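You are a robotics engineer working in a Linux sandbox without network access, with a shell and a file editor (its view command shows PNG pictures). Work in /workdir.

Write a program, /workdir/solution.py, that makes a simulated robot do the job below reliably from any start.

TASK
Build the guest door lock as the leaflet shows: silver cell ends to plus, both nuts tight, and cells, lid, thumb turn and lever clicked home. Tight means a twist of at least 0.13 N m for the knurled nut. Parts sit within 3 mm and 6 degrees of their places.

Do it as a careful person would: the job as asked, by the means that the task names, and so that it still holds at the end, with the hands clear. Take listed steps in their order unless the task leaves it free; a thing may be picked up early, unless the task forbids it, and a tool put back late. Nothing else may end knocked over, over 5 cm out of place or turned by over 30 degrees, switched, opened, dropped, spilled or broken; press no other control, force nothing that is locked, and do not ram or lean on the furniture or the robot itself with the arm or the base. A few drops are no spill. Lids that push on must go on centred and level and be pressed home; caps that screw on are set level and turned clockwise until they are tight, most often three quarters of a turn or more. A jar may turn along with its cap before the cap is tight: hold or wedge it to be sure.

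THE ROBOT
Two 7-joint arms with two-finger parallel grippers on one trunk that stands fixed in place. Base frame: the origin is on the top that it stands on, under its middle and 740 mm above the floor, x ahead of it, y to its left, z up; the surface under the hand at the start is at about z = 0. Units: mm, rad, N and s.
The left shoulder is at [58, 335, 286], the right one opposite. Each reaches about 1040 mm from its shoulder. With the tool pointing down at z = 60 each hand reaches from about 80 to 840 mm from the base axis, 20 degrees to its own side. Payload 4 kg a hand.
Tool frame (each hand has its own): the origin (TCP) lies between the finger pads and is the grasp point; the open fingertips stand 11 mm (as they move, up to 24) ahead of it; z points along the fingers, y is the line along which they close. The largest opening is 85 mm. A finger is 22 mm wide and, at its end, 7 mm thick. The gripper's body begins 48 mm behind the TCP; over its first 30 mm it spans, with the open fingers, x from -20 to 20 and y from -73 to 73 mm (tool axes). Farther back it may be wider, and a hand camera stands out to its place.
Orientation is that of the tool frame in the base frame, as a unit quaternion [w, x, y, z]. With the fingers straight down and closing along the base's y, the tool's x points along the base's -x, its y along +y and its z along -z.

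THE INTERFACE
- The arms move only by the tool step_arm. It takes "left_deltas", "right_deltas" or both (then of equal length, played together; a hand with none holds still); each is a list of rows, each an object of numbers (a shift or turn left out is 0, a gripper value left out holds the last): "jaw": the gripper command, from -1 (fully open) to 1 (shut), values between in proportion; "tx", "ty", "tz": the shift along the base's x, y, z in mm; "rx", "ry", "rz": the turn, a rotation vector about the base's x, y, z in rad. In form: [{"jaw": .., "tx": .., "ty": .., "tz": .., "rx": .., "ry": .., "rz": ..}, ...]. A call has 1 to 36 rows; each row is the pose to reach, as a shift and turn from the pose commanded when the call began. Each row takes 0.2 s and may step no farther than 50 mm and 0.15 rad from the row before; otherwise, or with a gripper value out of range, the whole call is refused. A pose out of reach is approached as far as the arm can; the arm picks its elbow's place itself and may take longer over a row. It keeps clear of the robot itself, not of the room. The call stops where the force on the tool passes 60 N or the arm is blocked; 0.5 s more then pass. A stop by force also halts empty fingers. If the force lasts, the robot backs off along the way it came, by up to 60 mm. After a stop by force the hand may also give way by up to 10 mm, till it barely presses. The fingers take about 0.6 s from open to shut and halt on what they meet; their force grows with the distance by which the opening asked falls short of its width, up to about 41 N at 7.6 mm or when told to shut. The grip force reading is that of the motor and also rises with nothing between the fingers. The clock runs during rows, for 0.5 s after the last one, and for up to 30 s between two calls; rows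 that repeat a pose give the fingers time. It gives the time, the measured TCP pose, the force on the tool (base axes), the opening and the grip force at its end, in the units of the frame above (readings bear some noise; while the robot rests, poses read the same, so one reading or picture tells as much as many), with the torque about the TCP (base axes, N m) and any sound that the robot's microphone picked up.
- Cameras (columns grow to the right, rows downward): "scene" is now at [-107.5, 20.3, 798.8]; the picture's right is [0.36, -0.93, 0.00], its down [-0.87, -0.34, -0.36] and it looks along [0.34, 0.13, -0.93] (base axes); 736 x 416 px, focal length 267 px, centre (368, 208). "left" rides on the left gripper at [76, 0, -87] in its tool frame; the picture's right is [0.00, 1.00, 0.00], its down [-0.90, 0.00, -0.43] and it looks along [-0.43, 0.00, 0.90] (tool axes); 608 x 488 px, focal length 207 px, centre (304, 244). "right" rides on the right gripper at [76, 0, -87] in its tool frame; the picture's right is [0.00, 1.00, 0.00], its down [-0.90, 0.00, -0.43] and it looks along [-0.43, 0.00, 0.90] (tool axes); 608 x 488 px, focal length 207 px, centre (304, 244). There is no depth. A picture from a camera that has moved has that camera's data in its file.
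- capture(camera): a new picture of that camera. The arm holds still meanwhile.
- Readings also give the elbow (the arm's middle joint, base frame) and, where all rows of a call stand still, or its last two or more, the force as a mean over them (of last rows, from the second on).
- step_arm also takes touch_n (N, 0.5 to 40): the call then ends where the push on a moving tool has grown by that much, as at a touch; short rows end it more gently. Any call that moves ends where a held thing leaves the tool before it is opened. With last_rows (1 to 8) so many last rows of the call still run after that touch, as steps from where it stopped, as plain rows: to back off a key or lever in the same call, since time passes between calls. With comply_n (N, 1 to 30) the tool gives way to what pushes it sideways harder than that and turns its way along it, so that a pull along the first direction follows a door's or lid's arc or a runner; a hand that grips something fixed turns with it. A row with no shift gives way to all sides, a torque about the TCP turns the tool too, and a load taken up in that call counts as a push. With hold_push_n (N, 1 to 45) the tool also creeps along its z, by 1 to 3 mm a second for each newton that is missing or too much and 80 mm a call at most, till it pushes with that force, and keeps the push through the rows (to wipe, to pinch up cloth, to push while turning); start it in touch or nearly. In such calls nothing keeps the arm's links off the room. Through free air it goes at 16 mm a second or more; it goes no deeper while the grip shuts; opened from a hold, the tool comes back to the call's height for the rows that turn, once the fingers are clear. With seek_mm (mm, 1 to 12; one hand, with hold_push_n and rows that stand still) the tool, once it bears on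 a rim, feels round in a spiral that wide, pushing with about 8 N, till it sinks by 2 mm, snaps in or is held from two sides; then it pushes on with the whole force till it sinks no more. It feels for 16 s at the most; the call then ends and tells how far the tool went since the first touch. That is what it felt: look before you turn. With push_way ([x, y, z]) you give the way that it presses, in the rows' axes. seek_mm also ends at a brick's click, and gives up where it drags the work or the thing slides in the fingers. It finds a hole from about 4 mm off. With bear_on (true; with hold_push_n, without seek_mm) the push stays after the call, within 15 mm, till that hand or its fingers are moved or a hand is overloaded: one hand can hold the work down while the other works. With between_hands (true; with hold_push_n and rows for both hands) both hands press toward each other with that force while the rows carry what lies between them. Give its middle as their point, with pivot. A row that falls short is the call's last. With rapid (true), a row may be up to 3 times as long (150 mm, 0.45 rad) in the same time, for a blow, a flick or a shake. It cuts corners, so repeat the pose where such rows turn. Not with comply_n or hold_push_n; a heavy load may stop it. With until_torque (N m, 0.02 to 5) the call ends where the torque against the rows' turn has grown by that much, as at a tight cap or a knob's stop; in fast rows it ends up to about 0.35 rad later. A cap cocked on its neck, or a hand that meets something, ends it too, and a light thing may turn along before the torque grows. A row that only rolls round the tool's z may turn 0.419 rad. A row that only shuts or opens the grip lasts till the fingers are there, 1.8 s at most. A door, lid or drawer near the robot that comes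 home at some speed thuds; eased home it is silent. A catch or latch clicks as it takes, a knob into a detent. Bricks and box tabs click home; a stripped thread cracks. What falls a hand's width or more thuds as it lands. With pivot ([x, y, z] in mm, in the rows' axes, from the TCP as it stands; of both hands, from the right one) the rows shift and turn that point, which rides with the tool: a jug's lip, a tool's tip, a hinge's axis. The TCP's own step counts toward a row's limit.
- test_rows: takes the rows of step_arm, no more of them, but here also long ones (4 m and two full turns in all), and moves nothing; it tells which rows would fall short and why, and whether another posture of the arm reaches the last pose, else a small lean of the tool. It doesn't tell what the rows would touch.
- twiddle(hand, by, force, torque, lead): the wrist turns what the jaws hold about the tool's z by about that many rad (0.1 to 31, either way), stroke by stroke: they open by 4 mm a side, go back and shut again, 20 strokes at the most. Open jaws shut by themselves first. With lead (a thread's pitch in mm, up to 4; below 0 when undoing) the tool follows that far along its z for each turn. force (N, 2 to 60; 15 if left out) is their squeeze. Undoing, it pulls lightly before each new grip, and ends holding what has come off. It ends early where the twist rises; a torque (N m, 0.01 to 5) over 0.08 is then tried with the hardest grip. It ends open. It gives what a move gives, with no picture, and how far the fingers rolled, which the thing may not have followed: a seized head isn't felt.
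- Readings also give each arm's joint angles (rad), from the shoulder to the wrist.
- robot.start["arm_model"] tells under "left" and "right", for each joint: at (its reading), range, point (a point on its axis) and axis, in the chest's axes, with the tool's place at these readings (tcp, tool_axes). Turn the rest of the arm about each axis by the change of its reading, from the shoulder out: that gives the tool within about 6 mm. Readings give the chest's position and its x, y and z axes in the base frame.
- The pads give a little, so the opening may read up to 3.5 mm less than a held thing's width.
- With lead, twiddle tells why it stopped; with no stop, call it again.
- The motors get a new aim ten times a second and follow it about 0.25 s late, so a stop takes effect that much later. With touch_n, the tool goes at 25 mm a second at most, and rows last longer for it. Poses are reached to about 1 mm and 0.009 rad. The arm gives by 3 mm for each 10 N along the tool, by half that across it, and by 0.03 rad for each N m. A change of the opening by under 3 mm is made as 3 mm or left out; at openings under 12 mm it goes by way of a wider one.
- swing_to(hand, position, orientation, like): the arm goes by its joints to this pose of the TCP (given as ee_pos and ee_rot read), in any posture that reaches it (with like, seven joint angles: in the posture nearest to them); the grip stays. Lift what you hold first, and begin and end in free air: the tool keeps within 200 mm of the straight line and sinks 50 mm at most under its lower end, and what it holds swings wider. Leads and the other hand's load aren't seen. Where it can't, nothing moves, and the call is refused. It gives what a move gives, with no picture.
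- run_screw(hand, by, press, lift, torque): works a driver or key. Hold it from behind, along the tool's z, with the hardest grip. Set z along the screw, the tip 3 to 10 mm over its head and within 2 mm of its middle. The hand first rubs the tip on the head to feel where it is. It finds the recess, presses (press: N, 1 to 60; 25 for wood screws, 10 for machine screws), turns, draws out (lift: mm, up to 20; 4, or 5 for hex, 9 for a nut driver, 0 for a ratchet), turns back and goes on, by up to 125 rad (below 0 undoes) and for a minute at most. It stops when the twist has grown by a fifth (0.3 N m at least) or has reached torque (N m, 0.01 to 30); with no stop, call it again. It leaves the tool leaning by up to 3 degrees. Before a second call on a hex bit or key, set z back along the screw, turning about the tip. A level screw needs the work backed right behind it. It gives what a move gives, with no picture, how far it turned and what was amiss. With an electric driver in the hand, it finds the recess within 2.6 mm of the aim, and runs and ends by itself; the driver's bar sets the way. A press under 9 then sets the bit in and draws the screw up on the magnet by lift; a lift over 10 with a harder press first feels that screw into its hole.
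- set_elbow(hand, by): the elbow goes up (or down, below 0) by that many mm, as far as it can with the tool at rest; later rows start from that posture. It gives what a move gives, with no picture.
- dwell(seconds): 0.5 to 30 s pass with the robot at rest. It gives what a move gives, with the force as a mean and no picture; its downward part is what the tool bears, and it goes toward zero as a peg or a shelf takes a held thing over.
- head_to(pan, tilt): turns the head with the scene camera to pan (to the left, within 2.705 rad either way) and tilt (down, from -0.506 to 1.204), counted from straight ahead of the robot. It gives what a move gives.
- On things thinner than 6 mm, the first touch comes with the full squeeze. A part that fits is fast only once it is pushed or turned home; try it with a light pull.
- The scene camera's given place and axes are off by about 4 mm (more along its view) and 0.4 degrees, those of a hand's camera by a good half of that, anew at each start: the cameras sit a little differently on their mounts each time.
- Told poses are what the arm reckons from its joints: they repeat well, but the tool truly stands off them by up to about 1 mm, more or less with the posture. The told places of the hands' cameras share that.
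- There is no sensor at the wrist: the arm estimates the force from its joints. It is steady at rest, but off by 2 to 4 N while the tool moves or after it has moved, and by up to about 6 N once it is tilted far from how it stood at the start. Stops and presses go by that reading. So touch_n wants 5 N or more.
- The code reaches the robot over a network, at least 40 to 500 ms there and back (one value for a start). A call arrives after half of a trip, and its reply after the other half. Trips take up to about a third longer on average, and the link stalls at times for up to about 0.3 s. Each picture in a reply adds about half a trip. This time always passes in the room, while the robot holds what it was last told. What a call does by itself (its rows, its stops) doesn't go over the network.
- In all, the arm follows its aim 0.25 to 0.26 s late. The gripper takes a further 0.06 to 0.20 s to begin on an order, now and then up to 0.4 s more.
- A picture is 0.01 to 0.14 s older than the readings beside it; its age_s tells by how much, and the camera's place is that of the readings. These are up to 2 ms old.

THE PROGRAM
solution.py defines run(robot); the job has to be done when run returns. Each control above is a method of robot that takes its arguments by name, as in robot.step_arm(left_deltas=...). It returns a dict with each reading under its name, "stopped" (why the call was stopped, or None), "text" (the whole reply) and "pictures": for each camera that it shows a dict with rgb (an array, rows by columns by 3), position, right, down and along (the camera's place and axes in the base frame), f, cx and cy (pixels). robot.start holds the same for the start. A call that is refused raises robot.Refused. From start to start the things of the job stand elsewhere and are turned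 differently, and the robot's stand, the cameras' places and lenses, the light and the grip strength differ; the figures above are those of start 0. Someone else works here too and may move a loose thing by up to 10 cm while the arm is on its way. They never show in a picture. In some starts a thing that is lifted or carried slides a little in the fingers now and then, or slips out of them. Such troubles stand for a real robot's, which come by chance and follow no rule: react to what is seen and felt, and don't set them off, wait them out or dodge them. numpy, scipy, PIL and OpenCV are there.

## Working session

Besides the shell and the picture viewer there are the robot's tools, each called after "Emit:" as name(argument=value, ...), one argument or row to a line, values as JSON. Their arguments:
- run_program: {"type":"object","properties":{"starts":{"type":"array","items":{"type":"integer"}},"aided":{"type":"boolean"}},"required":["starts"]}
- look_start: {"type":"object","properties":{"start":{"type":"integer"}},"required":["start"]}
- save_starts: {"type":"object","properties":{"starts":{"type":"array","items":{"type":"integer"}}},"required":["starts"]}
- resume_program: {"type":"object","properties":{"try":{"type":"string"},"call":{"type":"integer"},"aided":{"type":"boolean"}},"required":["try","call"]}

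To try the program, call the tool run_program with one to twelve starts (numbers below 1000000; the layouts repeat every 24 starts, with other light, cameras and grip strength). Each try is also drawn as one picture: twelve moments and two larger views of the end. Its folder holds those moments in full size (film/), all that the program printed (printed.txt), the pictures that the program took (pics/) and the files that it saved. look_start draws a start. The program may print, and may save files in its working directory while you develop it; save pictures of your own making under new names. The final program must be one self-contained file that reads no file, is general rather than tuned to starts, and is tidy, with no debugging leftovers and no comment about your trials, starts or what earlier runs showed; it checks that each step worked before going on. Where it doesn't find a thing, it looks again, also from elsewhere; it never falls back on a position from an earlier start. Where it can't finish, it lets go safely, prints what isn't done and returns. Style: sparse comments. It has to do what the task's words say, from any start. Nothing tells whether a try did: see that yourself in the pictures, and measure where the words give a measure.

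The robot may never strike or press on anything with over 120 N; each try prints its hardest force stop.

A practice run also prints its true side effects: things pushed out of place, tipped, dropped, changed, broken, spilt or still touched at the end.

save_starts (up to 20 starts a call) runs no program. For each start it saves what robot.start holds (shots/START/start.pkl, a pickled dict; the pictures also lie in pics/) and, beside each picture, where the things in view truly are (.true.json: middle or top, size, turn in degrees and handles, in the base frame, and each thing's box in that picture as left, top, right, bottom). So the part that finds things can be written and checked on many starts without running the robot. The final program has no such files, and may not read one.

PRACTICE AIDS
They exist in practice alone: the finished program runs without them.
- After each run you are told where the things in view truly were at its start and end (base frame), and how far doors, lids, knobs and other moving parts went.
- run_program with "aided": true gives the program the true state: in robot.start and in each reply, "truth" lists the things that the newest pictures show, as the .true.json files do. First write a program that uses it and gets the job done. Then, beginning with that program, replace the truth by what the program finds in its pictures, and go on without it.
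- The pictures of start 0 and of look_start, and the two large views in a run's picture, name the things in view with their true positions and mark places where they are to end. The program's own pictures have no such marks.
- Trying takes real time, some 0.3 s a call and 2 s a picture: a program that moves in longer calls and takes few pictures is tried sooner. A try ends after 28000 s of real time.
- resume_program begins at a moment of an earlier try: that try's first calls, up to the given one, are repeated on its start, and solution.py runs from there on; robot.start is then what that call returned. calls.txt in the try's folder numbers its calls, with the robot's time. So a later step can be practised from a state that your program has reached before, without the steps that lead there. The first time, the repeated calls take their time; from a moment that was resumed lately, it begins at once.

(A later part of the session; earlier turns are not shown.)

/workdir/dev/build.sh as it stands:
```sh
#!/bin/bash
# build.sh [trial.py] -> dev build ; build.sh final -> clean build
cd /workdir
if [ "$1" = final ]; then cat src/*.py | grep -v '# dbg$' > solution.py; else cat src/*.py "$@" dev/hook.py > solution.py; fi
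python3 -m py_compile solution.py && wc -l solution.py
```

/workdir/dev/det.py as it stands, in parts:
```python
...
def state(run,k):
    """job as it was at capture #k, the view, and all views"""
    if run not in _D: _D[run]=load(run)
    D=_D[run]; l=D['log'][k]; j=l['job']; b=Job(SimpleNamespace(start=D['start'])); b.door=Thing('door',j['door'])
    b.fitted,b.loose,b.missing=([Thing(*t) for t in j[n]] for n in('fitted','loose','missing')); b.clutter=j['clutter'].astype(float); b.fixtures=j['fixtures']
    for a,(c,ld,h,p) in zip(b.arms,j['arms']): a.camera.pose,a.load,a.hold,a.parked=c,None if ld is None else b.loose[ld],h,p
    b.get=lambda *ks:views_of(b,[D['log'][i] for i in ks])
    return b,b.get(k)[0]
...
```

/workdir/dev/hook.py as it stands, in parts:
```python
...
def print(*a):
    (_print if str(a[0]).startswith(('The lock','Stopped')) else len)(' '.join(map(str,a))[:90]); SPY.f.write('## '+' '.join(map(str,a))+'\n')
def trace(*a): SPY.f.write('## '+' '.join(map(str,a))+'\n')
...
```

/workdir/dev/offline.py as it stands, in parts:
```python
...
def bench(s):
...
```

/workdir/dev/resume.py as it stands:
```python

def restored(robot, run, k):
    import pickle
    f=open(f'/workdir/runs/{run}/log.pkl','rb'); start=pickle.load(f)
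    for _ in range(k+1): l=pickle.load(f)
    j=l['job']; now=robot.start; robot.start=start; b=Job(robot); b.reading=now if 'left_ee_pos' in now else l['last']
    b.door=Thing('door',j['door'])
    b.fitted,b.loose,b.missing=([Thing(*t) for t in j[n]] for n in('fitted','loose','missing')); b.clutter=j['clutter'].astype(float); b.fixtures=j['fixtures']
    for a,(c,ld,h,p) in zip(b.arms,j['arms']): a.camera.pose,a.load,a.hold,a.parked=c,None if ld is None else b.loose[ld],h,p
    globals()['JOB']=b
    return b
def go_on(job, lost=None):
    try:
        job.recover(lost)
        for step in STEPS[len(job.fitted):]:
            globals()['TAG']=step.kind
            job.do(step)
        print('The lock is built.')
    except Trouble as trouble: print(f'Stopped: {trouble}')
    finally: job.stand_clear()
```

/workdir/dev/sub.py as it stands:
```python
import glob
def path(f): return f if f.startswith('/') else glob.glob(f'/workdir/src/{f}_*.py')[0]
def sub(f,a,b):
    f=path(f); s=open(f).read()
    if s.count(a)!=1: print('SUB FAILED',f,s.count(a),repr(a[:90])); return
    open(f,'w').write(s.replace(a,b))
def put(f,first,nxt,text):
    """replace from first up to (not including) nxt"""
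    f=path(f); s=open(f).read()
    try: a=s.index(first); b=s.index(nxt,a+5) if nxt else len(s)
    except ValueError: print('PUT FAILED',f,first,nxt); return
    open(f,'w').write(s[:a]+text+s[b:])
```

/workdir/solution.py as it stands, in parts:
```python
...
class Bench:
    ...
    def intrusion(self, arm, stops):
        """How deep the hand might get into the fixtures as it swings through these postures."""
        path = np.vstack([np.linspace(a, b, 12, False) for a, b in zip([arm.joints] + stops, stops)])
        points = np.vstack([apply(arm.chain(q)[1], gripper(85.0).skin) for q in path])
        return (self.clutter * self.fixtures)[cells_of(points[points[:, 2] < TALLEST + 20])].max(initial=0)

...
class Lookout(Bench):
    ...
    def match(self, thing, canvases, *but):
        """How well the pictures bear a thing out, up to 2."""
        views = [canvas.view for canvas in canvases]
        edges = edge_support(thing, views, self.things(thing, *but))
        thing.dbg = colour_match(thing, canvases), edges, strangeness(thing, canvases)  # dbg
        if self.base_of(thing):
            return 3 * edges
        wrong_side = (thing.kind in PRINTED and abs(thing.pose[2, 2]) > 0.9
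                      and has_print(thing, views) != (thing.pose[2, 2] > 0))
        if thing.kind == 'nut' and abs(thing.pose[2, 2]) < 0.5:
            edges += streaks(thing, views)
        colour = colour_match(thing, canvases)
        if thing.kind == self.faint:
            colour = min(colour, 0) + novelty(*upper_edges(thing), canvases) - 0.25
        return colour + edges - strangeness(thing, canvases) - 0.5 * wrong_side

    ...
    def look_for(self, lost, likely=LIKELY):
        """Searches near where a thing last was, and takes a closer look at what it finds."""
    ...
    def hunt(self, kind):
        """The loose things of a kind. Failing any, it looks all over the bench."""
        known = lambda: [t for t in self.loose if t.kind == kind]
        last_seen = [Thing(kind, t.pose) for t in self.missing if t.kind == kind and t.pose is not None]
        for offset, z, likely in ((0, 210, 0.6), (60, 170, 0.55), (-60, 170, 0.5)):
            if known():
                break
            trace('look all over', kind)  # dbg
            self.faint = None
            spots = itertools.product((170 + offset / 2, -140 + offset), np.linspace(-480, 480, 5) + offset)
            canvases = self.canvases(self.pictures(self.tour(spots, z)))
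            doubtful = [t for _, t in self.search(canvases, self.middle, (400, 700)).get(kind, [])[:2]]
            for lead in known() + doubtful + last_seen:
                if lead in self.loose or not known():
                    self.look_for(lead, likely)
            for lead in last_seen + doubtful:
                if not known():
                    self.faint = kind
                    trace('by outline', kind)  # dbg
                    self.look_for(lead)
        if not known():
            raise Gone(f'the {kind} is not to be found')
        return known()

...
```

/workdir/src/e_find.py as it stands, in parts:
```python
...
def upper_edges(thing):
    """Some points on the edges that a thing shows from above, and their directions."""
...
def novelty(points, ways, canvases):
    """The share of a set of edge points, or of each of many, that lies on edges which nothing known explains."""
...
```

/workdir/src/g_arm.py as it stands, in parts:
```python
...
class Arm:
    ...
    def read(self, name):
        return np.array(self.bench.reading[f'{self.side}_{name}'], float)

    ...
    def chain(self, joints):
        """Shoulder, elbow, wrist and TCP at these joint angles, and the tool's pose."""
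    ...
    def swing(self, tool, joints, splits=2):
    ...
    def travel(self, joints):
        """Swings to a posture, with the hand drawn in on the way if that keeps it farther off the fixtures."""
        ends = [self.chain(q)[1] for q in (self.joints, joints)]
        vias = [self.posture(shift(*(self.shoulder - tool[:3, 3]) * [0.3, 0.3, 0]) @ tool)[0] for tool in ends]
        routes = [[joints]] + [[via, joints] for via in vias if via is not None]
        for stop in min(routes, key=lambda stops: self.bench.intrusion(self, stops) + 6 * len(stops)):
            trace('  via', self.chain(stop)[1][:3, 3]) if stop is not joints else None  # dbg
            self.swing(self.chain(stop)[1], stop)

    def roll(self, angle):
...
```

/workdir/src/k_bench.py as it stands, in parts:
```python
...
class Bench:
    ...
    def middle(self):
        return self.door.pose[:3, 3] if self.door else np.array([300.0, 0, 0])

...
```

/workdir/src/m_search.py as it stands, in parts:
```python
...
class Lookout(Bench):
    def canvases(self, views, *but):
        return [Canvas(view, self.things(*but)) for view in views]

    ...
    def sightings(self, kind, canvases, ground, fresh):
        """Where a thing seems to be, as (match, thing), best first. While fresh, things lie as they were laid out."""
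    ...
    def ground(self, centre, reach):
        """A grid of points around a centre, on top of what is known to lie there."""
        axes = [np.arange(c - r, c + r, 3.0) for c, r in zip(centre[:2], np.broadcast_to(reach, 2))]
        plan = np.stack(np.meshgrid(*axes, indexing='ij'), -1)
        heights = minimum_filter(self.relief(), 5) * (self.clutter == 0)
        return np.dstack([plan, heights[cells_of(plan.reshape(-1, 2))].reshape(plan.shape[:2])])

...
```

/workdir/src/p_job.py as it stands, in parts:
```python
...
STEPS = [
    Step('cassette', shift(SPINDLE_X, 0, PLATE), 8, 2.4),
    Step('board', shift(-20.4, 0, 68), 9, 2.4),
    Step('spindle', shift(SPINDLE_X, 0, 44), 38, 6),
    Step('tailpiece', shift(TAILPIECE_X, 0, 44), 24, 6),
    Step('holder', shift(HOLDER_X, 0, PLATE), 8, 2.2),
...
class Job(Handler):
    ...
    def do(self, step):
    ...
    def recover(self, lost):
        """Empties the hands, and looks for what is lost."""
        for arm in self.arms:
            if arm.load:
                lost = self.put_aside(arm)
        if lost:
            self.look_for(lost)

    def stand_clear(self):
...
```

```bash
cd /workdir; grep '^##' runs/036_start289/trace.txt | cut -c1-170; grep -B4 -A1 SECURE runs/036_start289/trace.txt | grep touch_n | cut -c1-150
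cat > dev/r2.py <<'EOF'
def trial(robot):
    globals()['CAP']=3300
    job=restored(robot,'035_start292',25)
    part=[t for t in job.missing if t.kind=='cassette'][0]
    job.recover(part)
    try: job.do(STEPS[0])
    except Trouble as e: trace('FAIL',e)
    job.stand_clear()
EOF
dev/build.sh dev/resume.py dev/r2.py; grep -n 'capture .* #2[3-7]$' runs/035_start292/trace.txt;  grep -n 'capture .* #9[3-6]$' runs/035_start298/trace.txt
```

```text
##   seated [ 0.39  0.02 -0.09 -0.78  0.41 -0.24] support 0.33 TRUE[ 54.9 -26.2 -14.7] yaw-42.0 tilt90 z[61.0, 69.0]
## SECURE False
## look near [295.13  50.83  79.61]
##   found spindle [349.63  24.73  65.02] up [ 1.  0. -0.] [0.56 0.74 0.05] TRUE[ 0.4  0.3 -0. ] yaw-42.0 tilt90 z[61.0, 69.0]
##   closer spindle [349.64  24.8   65.11] up [ 1.  0. -0.] [0.64 0.78 0.07] TRUE[ 0.4  0.2 -0.1] yaw-42.0 tilt90 z[61.0, 69.0]
## plan spindle direct left 7.5 lean 0.79 0.79 22 [371.49  49.12  87.65] [295.11  28.67 112.39] TRUE[ 0.4  0.2 -0.1] yaw-42.0 tilt90 z[61.0, 69.0]
##   confirm spindle 1.38 [0.72 0.83 0.17] [ 0.05 -0.12  1.12  0.  ] [1.38, 0.7] TRUE[-0.4 -0.7 -0.2] yaw-42.0 tilt90 z[61.0, 69.0]
##   at [-0.04 -0.45  0.26 -0.   -0.01 -0.  ]
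##   in hand [-0.3  -0.02  0.08 -0.41 -0.02  0.01] [0.78, 0.78] TRUE[-0.4 -0.1 -1.2] yaw0.0 tilt179 z[92.0, 162.0]
##   heights [1.04 0.94] [ 0.49 -0.02] [-3.   2.4  1.7]
##   seated [-0.36  0.28 -0.02  0.06  0.31 -0.42] support 0.64 
##   seated [-0.67  0.19  0.03  0.01  0.16  0.5 ] support 0.66 
## SECURE True
## plan tailpiece direct left 0.1 lean 0.00 0.00 20 [516.99 212.83  68.68] [295.11   7.22 107.33] TRUE[-1.   0.2 -0.1] yaw-70.0 tilt0 z[6.0, 62.0]
##   confirm block 1.59 [0.85 0.75 0.02] [ 0.78  0.07 -0.16 -0.  ] [1.56] TRUE[-0.7 -0.5  0.1] yaw-70.0 tilt0 z[0.0, 26.0]
##   at [ 0.27 -0.05  0.43  0.    0.   -0.  ]
##   in hand [ 0.66 -0.06  0.15 -0.08  0.13 -0.  ] [0.69, 0.69] TRUE[0.2 0.  0.2] yaw-90.0 tilt0 z[79.0, 135.0]
##   heights [-0.04 -0.04] [ 0.01 -0.21] [-3.3  0.6  0. ]
##   seated [-0.07 -0.82  0.21 -2.52 -0.11  2.26] support 0.65 TRUE[-0.1  0.8  0.3] yaw-90.0 tilt0 z[45.0, 101.0]
##   seated [-0.17 -0.34  0.08 -1.87 -0.11 -0.57] support 0.49 TRUE[-0.1  0.8  0.3] yaw-90.0 tilt0 z[45.0, 101.0]
## SECURE True
8 t509.9 step_ l {'touch_n': 8} p[295.0, 50.7, 126.9] F[-0.9, 0.5, 1.0] w0.0 g32.7 ey218.0 
56 t622.0 step_ l {'touch_n': 8} p[295.3, 41.8, 139.5] F[-4.1, 0.2, 0.7] w0.0 g31.0 ey45.0 stopped in row 8 (left hand): TOUCH
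88 t666.9 step_ l {'touch_n': 8} p[295.7, 6.8, 124.7] F[-1.4, -0.7, 1.6] w0.0 g30.5 ey184.9 stopped in row 8 (left hand): TOUCH
2338 solution.py
117:101 capture left #23
121:105 capture left #24
126:109 capture left #25
131:114 capture left #26
138:119 capture left #27
649:513 capture right #93
651:515 capture right #94
658:519 capture right #95
662:523 capture right #96
```

Emit:
resume_program(
  try="035_start292",
  call=108,
  aided=true,
)

```text
start 292: the program ran to its end; ended at 1464 s after 396 calls; force stops 0; side effects: none; picture: runs/037_start292/film.png
truly, at the start (base frame, mm): spring cassette middle [366.0, 36.0, 7.0], turned 160.0 degrees; lock circuit board middle [234.0, 216.0, 7.0], turned -11.0 degrees; square spindle middle [416.0, 288.0, 41.0], turned -88.0 degrees; brass tailpiece middle [418.0, 238.0, 34.0], turned -88.0 degrees; cell holder middle [251.0, 308.0, 7.0], turned 178.0 degrees; lock cover middle [310.0, -232.0, 13.0], turned 0.0 degrees; lock cell middle [505.0, 471.0, 7.0], turned 67.0 degrees; lock cell middle [340.0, 250.0, 7.0], turned 87.0 degrees; lock cell middle [233.0, 482.0, 16.0], turned 52.0 degrees; knurled nut middle [359.0, -287.0, 7.0], turned -101.0 degrees; knurled nut middle [184.0, -408.0, 7.0], turned 83.0 degrees; battery lid middle [264.0, -369.0, 13.0], turned -114.0 degrees; thumb turn middle [320.0, -484.0, 11.0], turned -37.0 degrees; door lever middle [457.0, -298.0, 18.0], turned -170.0 degrees; leaflet middle [615.0, 72.0, 133.0], turned -103.0 degrees; oil can middle [660.0, 500.0, 93.0], turned -70.0 degrees
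truly, at the end (base frame, mm): spring cassette middle [245.0, 102.0, 72.0], turned -90.0 degrees; lock circuit board middle [234.0, 216.0, 7.0], turned -11.0 degrees; square spindle middle [416.0, 288.0, 41.0], turned -88.0 degrees; brass tailpiece middle [418.0, 238.0, 34.0], turned -88.0 degrees; cell holder middle [251.0, 308.0, 7.0], turned 178.0 degrees; lock cover middle [310.0, -232.0, 13.0], turned 0.0 degrees; lock cell middle [505.0, 471.0, 7.0], turned 67.0 degrees; lock cell middle [340.0, 250.0, 7.0], turned 87.0 degrees; lock cell middle [155.0, 392.0, 7.0], turned -142.0 degrees; lock cell middle [233.0, 482.0, 16.0], turned 52.0 degrees; knurled nut middle [359.0, -287.0, 7.0], turned -101.0 degrees; knurled nut middle [184.0, -408.0, 7.0], turned 83.0 degrees; battery lid middle [264.0, -369.0, 13.0], turned -114.0 degrees; thumb turn middle [320.0, -484.0, 11.0], turned -37.0 degrees; door lever middle [457.0, -298.0, 18.0], turned -170.0 degrees
real 1210 s, cpu 211 s, 403 MB
```

```bash
cd /workdir; grep '^##' runs/037_start292/trace.txt | cut -c1-170
```

```text
## look near [397.54 -60.93   6.93]
## look all over cassette
##   via [308.11  83.61 210.42]
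##   via [280.29 -99.15 210.  ]
##   via [ 281.11 -100.03  210.32]
## look near [ 276.56 -325.53    6.97]
## look near [397.54 -60.93   6.93]
##   via [ 306.39 -115.52  210.  ]
## by outline cassette
## look near [397.54 -60.93   6.93]
## look all over cassette
##   via [301.29 140.85 210.  ]
## look near [398.62 -60.7    6.98]
## look near [ 409.93 -231.86   19.95]
##   found cassette [398.13 -61.33   6.97] up [-0. -0. -1.] [0.69 0.66 0.01] TRUE[-0.1  0.3  0. ] yaw0.0 tilt180 z[0.0, 14.0]
##   via [328.43 -47.25 209.28]
##   via [296.66  63.1  210.  ]
##   via [297.51  63.46 211.17]
##   via [296.66  49.1  210.  ]
##   closer cassette [398.11 -60.92   6.53] up [-0. -0. -1.] [0.36 0.61 0.02] TRUE[-0.1 -0.1  0.5] yaw0.0 tilt180 z[0.0, 14.0]
## plan cassette detour left 44.4 lean 0.52 1.05 54 [398.13 -65.5   26.49] [402.5   55.5   25.08] TRUE[-0.1 -0.1  0.5] yaw0.0 tilt180 z[0.0, 14.0]
##   via [298.18  49.86 210.47]
##   via [296.66  53.18 210.  ]
##   confirm cassette 1.12 [0.58 0.55 0.  ] [ 0.47 -0.41  0.06  0.  ] [1.03] TRUE[ 0.3 -0.5  0.5] yaw0.0 tilt180 z[0.0, 14.0]
##   at [-0.21 -0.49  0.5   0.    0.    0.01]
##   via [296.7   53.37 209.94]
## cassette: it slipped out
## look near [382.13 -44.51 190.51]
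## look all over cassette
##   via [314.6   68.34 209.77]
##   via [280.29 -99.15 210.  ]
##   via [280.94 -99.27 210.32]
## look near [ 284.29 -330.05    6.97]
## look near [382.13 -44.51 190.51]
## by outline cassette
## look near [382.13 -44.51 190.51]
## look all over cassette
##   via [ 314.31 -130.3   209.78]
##   via [301.29 140.85 210.  ]
## look near [382.84 -46.19   6.93]
## look near [ 411.92 -227.94   19.92]
##   via [315.19  67.53 209.1 ]
##   via [278.31 -60.53 210.  ]
## look near [382.13 -44.51 190.51]
## by outline cassette
## look near [382.13 -44.51 190.51]
##   found cassette [382.38 -46.35   6.97] up [ 0. -0. -1.] [0.16 0.46 0.02] TRUE[-0.4  0.3  0. ] yaw0.0 tilt180 z[0.0, 14.0]
##   via [314.83  68.72 210.27]
##   via [285.63  73.59 210.  ]
##   closer cassette [382.21 -46.24   6.79] up [-0. -0. -1.] [0.18 0.5  0.02] TRUE[-0.2  0.2  0.2] yaw0.0 tilt180 z[0.0, 14.0]
## plan cassette detour left 44.8 lean 0.52 1.05 54 [382.2  -50.82  26.74] [402.5   55.5   25.08] TRUE[-0.2  0.2  0.2] yaw0.0 tilt180 z[0.0, 14.0]
##   confirm cassette 1.08 [0.58 0.54 0.  ] [-0.04 -0.44  0.27  0.  ] [1.0, -0.24] TRUE[0.2 0.3 0.5] yaw0.0 tilt180 z[0.0, 14.0]
##   at [-0.53  0.26 -0.19 -0.    0.   -0.  ]
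##   via [286.68  63.95 209.6 ]
## plan cassette detour left 8.8 lean 0.26 0.52 54 [402.5   82.34  38.33] [407.5   77.04  37.44] TRUE[ 0.5 -0.5 -0. ] yaw-180.0 tilt90 z[0.0, 40.0]
##   via [298.93 139.88 213.64]
##   via [385.97 265.67 648.06]
##   confirm cassette 1.14 [0.52 0.63 0.04] [ 0.15 -1.08 -0.44 -0.  ] [1.05, 0.08] TRUE[-0.5 -0.   0.2] yaw-180.0 tilt90 z[0.0, 40.0]
##   at [-0.35  0.04 -0.13 -0.    0.   -0.  ]
## look near [407.5   68.95   7.03]
##   found cassette [406.36  70.31   7.  ] up [ 0. -0.  1.] [0.73 0.63 0.01] TRUE[0.6 0.7 0. ] yaw3.0 tilt0 z[0.0, 14.0]
##   via [331.98 147.63 209.81]
##   via [386.38 265.08 649.14]
##   closer cassette [406.55  70.33   6.69] up [ 0. -0.  1.] [0.74 0.62 0.01] TRUE[0.4 0.7 0.3] yaw3.0 tilt0 z[0.0, 14.0]
## plan cassette direct left 1.5 lean 0.00 0.00 54 [406.55  70.33  27.64] [244.76 101.15  92.11] TRUE[0.4 0.7 0.3] yaw3.0 tilt0 z[0.0, 14.0]
##   confirm cassette 1.2 [0.83 0.57 0.  ] [-0.11  0.38 -0.07 -0.  ] [1.18, 0.19] TRUE[0.8 0.8 0.4] yaw3.0 tilt0 z[0.0, 14.0]
##   at [-0.06 -1.03 -0.93  0.01  0.   -0.01]
##   seated [-0.63 -0.58 -0.54  0.11  0.58 -0.04] support 0.47 TRUE[ 56.2 -18.1  -3.2] yaw-9.0 tilt0 z[61.0, 75.0]
## cassette: it does not sit right
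## look near [245.34 100.52  70.61]
##   found cassette [300.34  83.03  67.11] up [-0. -0.  1.] [0.38 0.81 0.01] TRUE[ 0.7 -0.   0.9] yaw-9.0 tilt0 z[61.0, 75.0]
##   closer cassette [300.46  82.98  67.01] up [-0. -0.  1.] [0.36 0.77 0.02] TRUE[0.5 0.  1. ] yaw-9.0 tilt0 z[61.0, 75.0]
## plan cassette direct left -1.9 lean 0.00 0.00 54 [300.46  82.98  87.97] [244.76 101.15  92.11] TRUE[0.5 0.  1. ] yaw-9.0 tilt0 z[61.0, 75.0]
##   confirm cassette 1.13 [0.46 0.68 0.17] [ 0.08  0.12 -0.11  0.  ] [1.13, 0.21] TRUE[0.6 0.1 1.1] yaw-9.0 tilt0 z[61.0, 75.0]
##   at [ 0.14 -0.65  0.36 -0.   -0.    0.01]
##   in hand [ 0.19  0.   -0.36 -0.08 -0.25 -0.19] [0.62, 0.62] TRUE[ 0.6 -0.7  0.6] yaw-90.0 tilt0 z[83.0, 97.0]
##   heights [ 2.96 -0.14] [-0.52  0.39] [1.6 0.2 1. ]
##   seated [-0.08  0.77  1.75  2.26  1.22 -0.32] support 0.67 TRUE[0.2 0.9 0.8] yaw-90.0 tilt0 z[65.0, 79.0]
```

```bash
cd /workdir/dev; export OMP_NUM_THREADS=1; grep -A14 'by outline' ../runs/037_start292/trace.txt | grep -E 'capture|outline'; ./p <<'EOF'
from det import *
import re
T=open('/workdir/runs/037_start292/trace.txt').read()
for part in T.split('by outline')[1:]:
    ks=[int(k) for k in re.findall(r'capture \w+ #(\d+)',part)[:2]]
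    b,v=state('037_start292',ks[0]); V=b.get(*ks); b.faint='cassette'
    C=b.canvases(V); S=b.sightings('cassette',C,b.ground(np.array([390,-50,0.]),170),False)
    print(ks,[('%.2f'%q,t.middle.round(),np.round(t.dbg,2),round(float(novelty(*upper_edges(t),C)),2)) for q,t in S[:2]])
EOF
```

```text
## by outline cassette
58 capture right #13
62 capture right #14
## by outline cassette
200 capture right #44
204 capture right #45
## by outline cassette
277 capture left #61
281 capture left #62
[13, 14] [('0.45', array([251.,  94.,  68.]), array([-0.18,  0.66,  0.07]), 0.47), ('0.38', array([398., -60.,   7.]), array([0.31, 0.21, 0.01]), 0.5)]
[44, 45] [('0.48', array([382., -45.,   7.]), array([0.28, 0.29, 0.03]), 0.56), ('0.10', array([493., -29.,  20.]), array([-0.09,  0.27,  0.43]), 0.68)]
[61, 62] [('0.81', array([382., -46.,   7.]), array([0.16, 0.46, 0.02]), 0.71), ('0.19', array([484., -74.,  20.]), array([-0.07,  0.26,  0.38]), 0.71)]
```

```bash
cd /workdir/dev; export OMP_NUM_THREADS=1; ./p <<'EOF'
from sub import *
sub('m',"colour = min(colour, 0) + novelty","colour = min(colour, colour / 2) + novelty")
sub('m',"""                    trace('by outline', kind)  # dbg
                    self.look_for(lead)
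""","""                    trace('by outline', kind)  # dbg
                    self.look_for(lead, likely)
""")
sub('g',"""        routes = [[joints]] + [[via, joints] for via in vias if via is not None]
        for stop in min(routes, key=lambda stops: self.bench.intrusion(self, stops) + 6 * len(stops)):
            trace('  via', self.chain(stop)[1][:3, 3]) if stop is not joints else None  # dbg
            self.swing(self.chain(stop)[1], stop)
""","""        routes = [[]] + [[via] for via in vias if via is not None]
        for via in min(routes, key=lambda route: self.bench.intrusion(self, route + [joints]) + 6 * len(route)):
            trace('  via', self.chain(via)[1][:3, 3])  # dbg
            with contextlib.suppress(NoWay):
                self.swing(self.chain(via)[1], via, 0)
        self.swing(ends[1], joints)
""")
sub('k',"np.linspace(a, b, 12, False) for a, b in zip([arm.joints] + stops, stops)","np.linspace(a, b, 13) for a, b in zip([arm.joints] + stops, stops)")
EOF
cd /workdir; sed -n 1,94p src/g_arm.py; dev/build.sh final; grep -n 'dbg\|trace\|SPY\|globals\|\.log' solution.py; python3 -m pyflakes solution.py 2>&1 | head
```

```text
# ---------------------------------------------------------------- arms

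UPPER_ARM, FOREARM, WRIST_TO_TCP = 421.0, 314.5, 309.5
TRAVEL_Z = 210.0
NUT_PITCH = 0.8
SWIVELS = sorted(np.linspace(-1.2, 1.2, 13), key=abs)
MAST = np.linspace((0, 0, 0), (-110, 0, 830), 22)


class Trouble(Exception):
    """A step did not work out."""


class NoWay(Trouble):
    """The robot refused a move."""


class Gone(Trouble):
    """A part is nowhere on the bench."""


class Lost(Trouble):
    """A part has to be looked for, near where it last was."""

    def __init__(self, part, why):
        super().__init__(why)
        self.part = part


def unstopped(stopped):
    if stopped:
        raise Trouble(stopped)


def between(a, b, part):
    step = np.r_[b[:3, 3] - a[:3, 3], rotvec(b @ inv(a))] * part
    pose = turn(*step[3:]) @ a
    pose[:3, 3] = a[:3, 3] + step[:3]
    return pose


def line(start, goals, step, angle=0.13):
    poses = []
    for goal in goals:
        length = max(norm(goal[:3, 3] - start[:3, 3]) / step, angle_between(goal, start) / angle)
        count = max(1, int(np.ceil(length)))
        poses += [between(start, goal, (k + 1) / count) for k in range(count)]
        start = goal
    return poses


def aloft(tool):
    return raised(tool, max(0.0, TRAVEL_Z - tool[2, 3]))


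def lean(tool):
    return np.arccos(np.clip(-tool[2, 2], -1, 1))


def along_links(points):
    return np.vstack([np.linspace(a, b, 10) for a, b in zip(points, points[1:])])


class Arm:
    def __init__(self, bench, side):
        self.bench, self.side = bench, side
        self.sign = 1 if side == 'left' else -1
        model = bench.robot.start['arm_model'][side]
        self.shoulder = np.array(bench.reading['chest position']) + [*model['point'][0][:2], model['point'][1][2]]
        self.limits = np.array(model['range'])
        self.signs = np.array([-self.sign, 1, self.sign, 1, self.sign, 1, self.sign])
        self.flange = np.eye(4)
        self.flange[:3, :3] = self.chain(self.joints)[1][:3, :3].T @ self.tool[:3, :3]
        self.camera = SimpleNamespace(pose=MOUNT)
        self.parked = False
        self.load = self.hold = None
        self.heard = ''

    def read(self, name):
        return np.array(self.bench.reading[f'{self.side}_{name}'], float)

    @property
    def tool(self):
        pose = shift(*self.read('ee_pos'))
        pose[:3, :3] = Rotation.from_quat(np.roll(self.read('ee_rot'), -1)).as_matrix()
        return pose

    @property
    def joints(self):
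        return self.read('joint angles')

    @property
    def opening(self):
2227 solution.py
618:    red, green, blue = np.moveaxis(np.log((rgb / table + 0.12) / 1.12), -1, 0)
739:    patches = [np.log(face(thing, view, PRINTED[thing.kind], 24, 10) + 10) for view in views]
750:            dips = cv2.morphologyEx(np.log(face(nut, view, z, 8, 8) + 10), cv2.MORPH_BLACKHAT, np.ones((17, 17)))
758:    patches = np.log([face(frame, view, 7, 6.5, 6.5)[::4, ::4] + 10 for view in views])
python3.13: No module named pyflakes
```

```bash
cd /workdir; cat src/a_geom.py src/b_shape.py src/c2_grip.py src/c_models.py | cut -c1-200
```

```text
"""Builds the guest door lock. Lengths are in mm; poses are 4 x 4 matrices in the base frame."""
import contextlib
import functools
import itertools
from collections import namedtuple
from types import SimpleNamespace

import cv2
import numpy as np
from numpy import pi, radians
from numpy.linalg import inv, norm
from scipy.ndimage import distance_transform_edt, maximum_filter, minimum_filter, uniform_filter1d
from scipy.optimize import linprog
from scipy.spatial.distance import cdist
from scipy.spatial.transform import Rotation

# ---------------------------------------------------------------- geometry

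UP = np.array([0.0, 0.0, 1.0])


def turn(x=0.0, y=0.0, z=0.0):
    pose = np.eye(4)
    pose[:3, :3] = cv2.Rodrigues(np.array([x, y, z], float))[0]
    return pose


def shift(x=0.0, y=0.0, z=0.0):
    pose = np.eye(4)
    pose[:3, 3] = x, y, z
    return pose


def flat(x, y, z, yaw):
    return shift(x, y, z) @ turn(z=yaw)


def apply(pose, points):
    return np.asarray(points, float) @ pose[:3, :3].T + pose[:3, 3]


def rotvec(pose):
    return Rotation.from_matrix(pose[:3, :3]).as_rotvec()


def twist(step):
    return shift(*step[:3]) @ turn(*step[3:])


def untwist(pose):
    return np.r_[pose[:3, 3], rotvec(pose)]


def yaw_of(pose):
    return np.arctan2(pose[1, 0], pose[0, 0])


def wrap(angle, period=2 * pi):
    return (angle + period / 2) % period - period / 2


def unit(v):
    return v / (norm(v, axis=-1, keepdims=True) + 1e-12)


def tilted(way):
    """The least turn that takes z to that direction."""
    axis = np.cross(UP, way)
    return turn(*(unit(axis) if axis.any() else np.array([1, 0, 0])) * np.arccos(np.clip(unit(way)[2], -1, 1)))


def raised(pose, dz):
    return shift(z=dz) @ pose


def angle_between(a, b):
    return norm(rotvec(a @ inv(b)))


DOWN = turn(y=pi)

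# ---------------------------------------------------------------- shapes

# A box, or with an axis a cylinder. Its edges count in a fit with the weight "trust".
Solid = namedtuple('Solid', 'lo hi stuff axis trust')


def from_to(span):
    """A span is (from, to) or a half width."""
    return span if np.ndim(span) else (-span, span)


def box(x, y, z, stuff, axis=None, trust=1.0):
    spans = np.array([from_to(span) for span in (x, y, z)], float)
    return Solid(spans.min(1), spans.max(1), stuff, axis, trust)


def post(x, y, radius, z, stuff, trust=1.0):
    return box((x - radius, x + radius), (y - radius, y + radius), z, stuff, 2, trust)


def hood(x, y, z, end, stuff):
    """A thin shell that is open below and at one end."""
    return [box(x, y, (z - 2, z), stuff), box((end * (x - 2), end * x), y, (0, z - 2), stuff),
            *[box((end * (x - 2), -end * x), (s * (y - 2), s * y), (0, z - 2), stuff) for s in SIGNS]]


def on(z):
    """The span of a mark on a face at height z."""
    return z, z + 0.05


class Shape:
    def __init__(self, solids, spacing=1.5):
        self.solids = solids
        self.spacing = spacing
        self.lo = np.array([s.lo for s in solids])
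        self.hi = np.array([s.hi for s in solids])
        self.stuff = np.array([STUFFS.index(s.stuff) for s in solids])
        self.bulky = (self.hi - self.lo).min(1) > 0.1
        self.low, self.high = self.lo.min(0), self.hi.max(0)
        self.middle, self.radius = (self.low + self.high) / 2, norm(self.high - self.low) / 2
        self.balance = np.average((self.lo + self.hi) / 2, 0, (self.hi - self.lo).prod(1))

    def cast(self, eye, rays):
        """For unit rays from the eye: how far they go, and the solid and face they meet."""
        best, met = np.full(len(rays), np.inf), np.zeros(len(rays), int)
        faces = np.zeros(len(rays), int)
        rays = np.where(np.abs(rays) < 1e-9, 1e-9, rays)
        for i, s in enumerate(self.solids):
            a, b = (s.lo - eye) / rays, (s.hi - eye) / rays
            enter, leave = np.minimum(a, b), np.maximum(a, b).min(1)
            face, enter = enter.argmax(1), enter.max(1)
            if s.axis is not None:
                across = [k for k in range(3) if k != s.axis]
                start, way = (eye - (s.lo + s.hi) / 2)[across], rays[:, across]
                radius = (s.hi - s.lo)[across].mean() / 2 - 0.01
                a, b = (way ** 2).sum(1), way @ start
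                gap = b * b - a * (start @ start - radius ** 2)
                root = np.sqrt(np.maximum(gap, 0))
                face = np.where((-b - root) / a > enter, 3, face)
                enter = np.maximum(enter, (-b - root) / a)
                leave = np.where(gap > 0, np.minimum(leave, (root - b) / a), -np.inf)
            hit = (enter < leave) & (enter > 0) & (enter < best)
            best[hit], met[hit], faces[hit] = enter[hit], i, face[hit]
        return best, met, faces

    def edges(self, eye):
        """Points on the edges and outlines, with their directions, solids and edge numbers."""
        found = []
        for i, s in enumerate(self.solids):
            if not s.trust:
                continue
            size, unit = s.hi - s.lo, np.eye(3)
            ends = [(1,) if size[k] < 0.1 else (0, 1) for k in range(3)]
            lines = []
            if s.axis is None:
                for k in range(3):
                    u, v = (k + 1) % 3, (k + 2) % 3
                    lines += [(k, a * unit[u] + b * unit[v]) for a in ends[u] for b in ends[v]]
            else:
                k, u, v = s.axis, (s.axis + 1) % 3, (s.axis + 2) % 3
                angles = np.linspace(0, 2 * pi, max(12, int(pi * size[u] / self.spacing)), False)
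                cos, sin = np.cos(angles)[:, None], np.sin(angles)[:, None]
                ring = (1 + cos) / 2 * unit[u] + (1 + sin) / 2 * unit[v]
                found += [(s.lo + (ring + a * unit[k]) * size, cos * unit[v] - sin * unit[u], i)
                          for a in ends[k]]
                off = eye - (s.lo + s.hi) / 2
                spread = np.arccos(min(1.0, size[u] / 2 / (np.hypot(off[u], off[v]) + 1e-9)))
                for a in np.arctan2(off[v], off[u]) + np.array([-spread, spread]):
                    lines.append((k, (1 + np.cos(a)) / 2 * unit[u] + (1 + np.sin(a)) / 2 * unit[v]))
            for k, corner in lines:
                if size[k] > 2.5:
                    count = int(np.clip(size[k] / self.spacing, 2, 50))
                    along = np.linspace(1, size[k] - 1, count)[:, None] * unit[k]
                    found.append((s.lo + corner * size + along, np.tile(unit[k], (count, 1)), i))
        counts = [len(f[0]) for f in found]
        return (np.vstack([f[0] for f in found]), np.vstack([f[1] for f in found]),
                np.repeat([f[2] for f in found], counts), np.repeat(np.arange(len(found)), counts))

    def skin(self):
        """Points on the surface, closer together on small solids."""
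        found = []
        for s in itertools.compress(self.solids, self.bulky):
            half = (s.hi - s.lo) / 2
            spacing = np.clip(np.median(half) / 2.2, 3, 10)
            grid = np.meshgrid(*[np.linspace(-1, 1, int(2 * h / spacing) + 2) for h in half])
            points = np.stack(grid, -1).reshape(-1, 3)
            points = points[np.abs(points).max(1) == 1]
            if s.axis is not None:
                across = [k for k in range(3) if k != s.axis]
                points[:, across] /= np.maximum(norm(points[:, across], axis=1), 1)[:, None]
            found.append(s.lo + (1 + points) * half)
        points = np.vstack(found)
        return points[self.distance(points) > -0.3]

    def distance(self, points):
        """How far the points are from the shape; below 0 inside it."""
        best = np.full(len(points), np.inf)
        for s in itertools.compress(self.solids, self.bulky):
            off, half = np.abs(points - (s.lo + s.hi) / 2), (s.hi - s.lo) / 2
            if s.axis is None:
                out = off - half
            else:
                u, v = (s.axis + 1) % 3, (s.axis + 2) % 3
                out = np.c_[np.hypot(off[:, u], off[:, v]) - half[u], off[:, s.axis] - half[s.axis]]
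            best = np.minimum(best, norm(np.maximum(out, 0), axis=1) + np.minimum(out.max(1), 0))
        return best


class Thing:
    def __init__(self, kind, pose, shape=None):
        self.kind, self.pose, self.shape = kind, pose, shape or SHAPES[kind]

    @property
    def middle(self):
        return apply(self.pose, self.shape.middle)

    @property
    def skin(self):
        return apply(self.pose, self.shape.skin)

    def cast(self, eye, rays, limits):
        """The rays that meet the thing within their limits, how far they go, and the stuff and face they meet."""
        off, back = self.middle - eye, inv(self.pose)
        near = np.flatnonzero(off @ off - (rays @ off) ** 2 < self.shape.radius ** 2)
        if not len(near):
            return near, near, near, near
        far, met, face = self.shape.cast(apply(back, eye), rays[near] @ back[:3, :3].T)
        hit = far < limits[near]
        return near[hit], far[hit], self.shape.stuff[met[hit]], face[hit]

    def gap(self, points, enough=15.0):
        """The least distance from the points, as far as it is under enough."""
        local = apply(inv(self.pose), points)
        local = local[((local > self.shape.low - enough) & (local < self.shape.high + enough)).all(1)]
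        return min(enough, self.shape.distance(local).min()) if len(local) else enough


def tip_reach(opening):
    """How far the fingertips stand ahead of the TCP."""
    return float(np.interp(opening, [0, 8, 21, 42, 64, 85], [24.4, 24.7, 24.5, 22.6, 18.3, 11.2]))


@functools.cache
def gripper(opening):
    half, tip = opening / 2, tip_reach(opening)
    solids = [box(20, 42, (-103, -48), 'black', trust=0),
              box((-55, -20), 18, (-125, -85), 'black', trust=0),
              box((60, 99), 18, (-135, -88), 'black', trust=0),
              box((-45, 85), 50, (-178, -133), 'white', trust=0),
              post(0, 0, 40, (-135, -100), 'black', 0),
              post(0, 0, 46, (-310, -178), 'white', 0)]
    for s in SIGNS:
        solids += [box(11, (s * half, s * (half + 6.7)), (tip - 37.5, tip), 'black'),
                   box(9, (s * (half + 6), s * (half + 13)), (tip - 40, tip - 6), 'black', trust=0),
                   box(14.5, (s * (half + 1), s * (half + 20)), (tip - 50, tip - 36), 'black', trust=0),
                   box(14.5, (s * (half + 10), s * (half + 35)), (tip - 62, tip - 44), 'black', trust=0),
                   box(19.5, (s * (half / 2 + 1), s * (half / 2 + 47)), (-62, tip - 56), 'black', trust=0),
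                   box(19.5, (s * 10, s * 72), (-90, -55), 'black', trust=0)]
    return Shape(solids)

# ---------------------------------------------------------------- the kit
# Each thing's origin lies under its middle. The door's x runs towards the cells, its y towards its label.

STUFFS = ['table', 'door', 'wood', 'brass', 'green', 'blue', 'red', 'steel', 'grey', 'black', 'white']
LETTERS = (70, 25)
WORK_AREA = (350, 600)
TOP, PLATE, COVER_TOP = 60.0, 64.0, 86.0
SPINDLE_X, TAILPIECE_X, STUD_XS = -101.4, -57.4, (-140.5, 15.6)
SIGNS = (-1, 1)
SHAPES = {
    'door': Shape([
        box(185, (-60, 70), (16, TOP), 'door'),
        box(151.4, 24, (TOP, PLATE), 'steel'),
        box((91.7, 148.3), (41.7, 58.3), on(TOP), 'white'),
        *[box((s * 132, s * 168), (-80, 90), (0, 16), 'wood', trust=0) for s in SIGNS],
        box((-113, -89), (-68, -60), (30, 46), 'brass', trust=0),
        box((SPINDLE_X - 24, SPINDLE_X + 24), 24, (PLATE, 68), 'steel', trust=0),
        *[box((48, 138), (s * 22.5, s * 24), (PLATE, 67.5), 'steel', trust=0) for s in SIGNS],
        *[post(x, y, 3.45, (PLATE, 68), 'brass') for x, y in ((-36.4, 14), (-36.4, -14), (-4.4, 7), (-4.4, -14))],
        *[post(x, y, 1.5, (68, 73), 'brass', 0) for x, y in ((-36.4, -14), (-4.4, 7))],
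        *[post(x, 0, 3.9, (PLATE, 83.3), 'steel') for x in STUD_XS],
        *[post(x, 0, 2.3, (83.3, 95), 'steel', 0.3) for x in STUD_XS],
    ]),
    'cassette': Shape([
        box(20, 20, (0, 12), 'grey'),
        post(0, 0, 13, (12, 14), 'brass'),
        box(5.7, 5.7, on(14), 'black', trust=0.2),
    ]),
    'board': Shape([
        box(22, 21, (0, 1.5), 'green'),
        box(8.9, 9.8, (1.5, 12.6), 'steel'),
        box((-6, 11.6), (14.4, 18.8), (1.5, 5), 'white'),
        *[box((x - 3, x + 3), (y - 2.5, y + 2.5), (1.5, 2.6), 'black', trust=0.7)
          for x, y in ((-17, 10), (-17, 0), (0, -16), (15, -8))],
    ]),
    'block': Shape([box(75, 20, (0, 26), 'wood')]),
    'spindle': Shape([box(4, 4, (0, 70), 'steel')]),
    'tailpiece': Shape([box(3, 3, (0, 56), 'brass')]),
    'holder': Shape([
        box((-53.5, 58.5), 22, (0, 2.4), 'black'),
        *[box((2.5 + s * 54.2, 2.5 + s * 56), 22, (2.4, 13.6), 'black') for s in SIGNS],
        *[box((-51.7, 56.7), (s * 19.8, s * 22), (2.4, 11.4), 'black') for s in SIGNS],
        box((1.5, 3.5), 19.8, (2.4, 13.4), 'black', trust=0.5),
        box((-51.7, 56.7), 3, (2.4, 10.2), 'black', trust=0.5),
        box((-58.5, -53.5), 6, (0, 6.5), 'red'),
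    ]),
    'cell': Shape([
        box((-25, 12), 7, (0, 14), 'blue', 0),
        box((12, 25), 7, (0, 14), 'steel', 0),
    ]),
    'cover': Shape([
        *hood(91.5, 28, 26, -1, 'brass'),
        *[post(x, 0, radius, on(26), 'black') for x, radius in ((-76.7, 2.7), (-38.4, 6.9), (5.6, 5.4), (79.3, 2.9))],
    ]),
    'nut': Shape([
        post(0, 0, 8.6, (0, 12.1), 'steel'),
        post(0, 0, 7.6, (12.1, 13.3), 'steel', 0.3),
    ], spacing=0.8),
    'lid': Shape(hood(62.7, 27.8, 26, 1, 'grey')),
    'thumb turn': Shape([
        post(0, 0, 11.8, (0, 6), 'brass'),
        box(17, 6.1, (6, 20.8), 'brass'),
        box(15.8, 4.8, (20.8, 22), 'brass', trust=0.3),
    ]),
    'lever': Shape([
        post(0, 0, 12.9, (0, 44.6), 'brass'),
        box(9.2, (5, 113), (35, 42.4), 'brass'),
        box(6.3, (5, 115), (32.2, 44.7), 'brass'),
    ]),
    'rest': Shape([box(66.5, 20, (0, 8.5), 'wood')]),
    'prop': Shape([box(6.5, 12, (0, 31.5), 'wood'), box((-109.5, -103.5), 3, (0, 11.5), 'steel')]),
}
FOLDS = {'cassette': 4, 'spindle': 4, 'tailpiece': 4, 'nut': 12, 'thumb turn': 2, 'block': 2, 'rest': 2}
# Which of its own directions a thing can have up as it lies. The first is how it is laid out.
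X, Y, Z = np.eye(3)
RESTS = {
    'cassette': [Z, -Z, X], 'board': [Z, -Z], 'spindle': [X, Z], 'tailpiece': [X, Z], 'holder': [Z, -Z, Y, -Y],
    'cell': [Z], 'cover': [Z, -Z, Y, -Y], 'nut': [Z, -Z, X], 'lid': [Z, -Z, Y, -Y],
    'thumb turn': [Z, -Z, Y - 0.38 * Z, X], 'lever': [X - Y / 31, -X - Y / 31, -Z, Z - 0.315 * Y],
    'block': [Z], 'rest': [Z], 'prop': [],
}
KIT = [*RESTS, 'cell', 'cell', 'cell', 'nut', 'rest']
PINS = ('spindle', 'tailpiece')
PRINTED = {'lid': 26, 'holder': 2.4}  # the heights of faces with print on them
# Things that stand in or on another, and where.
STANDS = {'spindle': ('block', shift(-50, 0, 6)), 'tailpiece': ('block', shift(z=6)), 'prop': ('rest', shift(60, 0, 8.5))}


def alike(kind):
    """The turns that leave a thing looking the same."""
    count = FOLDS.get(kind, 1)
    turns = [turn(z=2 * pi * k / count) for k in range(count)]
    if kind in PINS:
        turns += [shift(z=SHAPES[kind].high[2]) @ turn(x=pi) @ same for same in turns]
    return turns


def lying(kind, up):
    """The pose of a thing that lies on z = 0 with its middle over the origin."""
    shape = SHAPES[kind]
    pose = tilted(up).T @ shift(*-shape.middle)
    return raised(pose, -apply(pose, shape.skin)[:, 2].min())


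def tipped(kind, ups):
    """Which of its directions a thing has up once it has tipped over, for each that it has up when let go."""
    points = SHAPES[kind].skin - SHAPES[kind].balance
    for _ in range(70):
        low = points[(ups @ points.T).argmin(-1)]
        ups = unit(ups + 0.03 * unit(low - (low * ups).sum(-1, keepdims=True) * ups))
    rests = np.array([same[:3, :3] @ unit(up) for up in RESTS[kind] for same in alike(kind)])
    return rests[(ups @ rests.T).argmax(-1)]


def settled(kind, pose, up):
    """The pose on the bench that a thing falls into, to end with that direction of its own up."""
    centre = apply(pose, SHAPES[kind].middle)
    pose = shift(*centre) @ tilted(pose[:3, :3] @ up).T @ shift(*-centre) @ pose
    return raised(pose, -apply(pose, SHAPES[kind].skin)[:, 2].min())
```

```bash
cd /workdir; python3 - <<'EOF'
import ast,re,collections
s=open('solution.py').read(); T=ast.parse(s)
loads=collections.Counter(n.id for n in ast.walk(T) if isinstance(n,ast.Name) and isinstance(n.ctx,ast.Load))
attrs=collections.Counter(n.attr for n in ast.walk(T) if isinstance(n,ast.Attribute) and isinstance(n.ctx,ast.Load))
for n in ast.walk(T):
    if isinstance(n,(ast.FunctionDef,ast.ClassDef)) and not loads[n.name] and not attrs[n.name] and not n.name.startswith('__'): print('unused def',n.name)
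    if isinstance(n,ast.alias) and not loads[(n.asname or n.name)]: print('unused import',n.name)
    if isinstance(n,ast.Attribute) and isinstance(n.ctx,ast.Store) and not attrs[n.attr]: print('unread attr',n.attr,n.lineno)
    if isinstance(n,ast.FunctionDef):
        L={m.id for m in ast.walk(n) if isinstance(m,ast.Name) and isinstance(m.ctx,ast.Load)}
        for m in ast.walk(n):
            if isinstance(m,ast.Name) and isinstance(m.ctx,ast.Store) and m.id not in L and m.id!='_': print('unused var',n.name,m.id)
        for a in n.args.args:
            if a.arg not in L and a.arg!='self': print('unused arg',n.name,a.arg)
for n in T.body:
    if isinstance(n,ast.Assign):
        for m in ast.walk(n):
            if isinstance(m,ast.Name) and isinstance(m.ctx,ast.Store) and not loads[m.id]: print('unused const',m.id)
import builtins
stores={n.id for n in ast.walk(T) if isinstance(n,ast.Name) and isinstance(n.ctx,ast.Store)}|{n.name for n in ast.walk(T) if isinstance(n,(ast.FunctionDef,ast.ClassDef))}|{n.arg for n in ast.walk(T) if isinstance(n,ast.arg)}|{n.asname or n.name for n in ast.walk(T) if isinstance(n,ast.alias)}|{n.name for n in ast.walk(T) if isinstance(n,ast.ExceptHandler)}
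print('undefined',[k for k in loads if k not in stores and not hasattr(builtins,k)])
print(max(map(len,s.split('\n'))), sum(len(l)>120 for l in s.split('\n')))
EOF
grep -n 'print(' solution.py; cp -r src old/src12; cp solution.py old/final12.py
```

```text
unused def run
unused var base_of place
unread attr solid 462
unread attr sides 463
undefined []
132 15
737:def has_print(thing, views):
1551:                      and has_print(thing, views) != (thing.pose[2, 2] > 0))
2196:                print(f'{step.kind}: {trouble}')
2223:        print('The lock is built.')
2225:        print(f'Stopped: {trouble}. Not fitted:', ', '.join(step.kind for step in STEPS[len(job.fitted):]))
```

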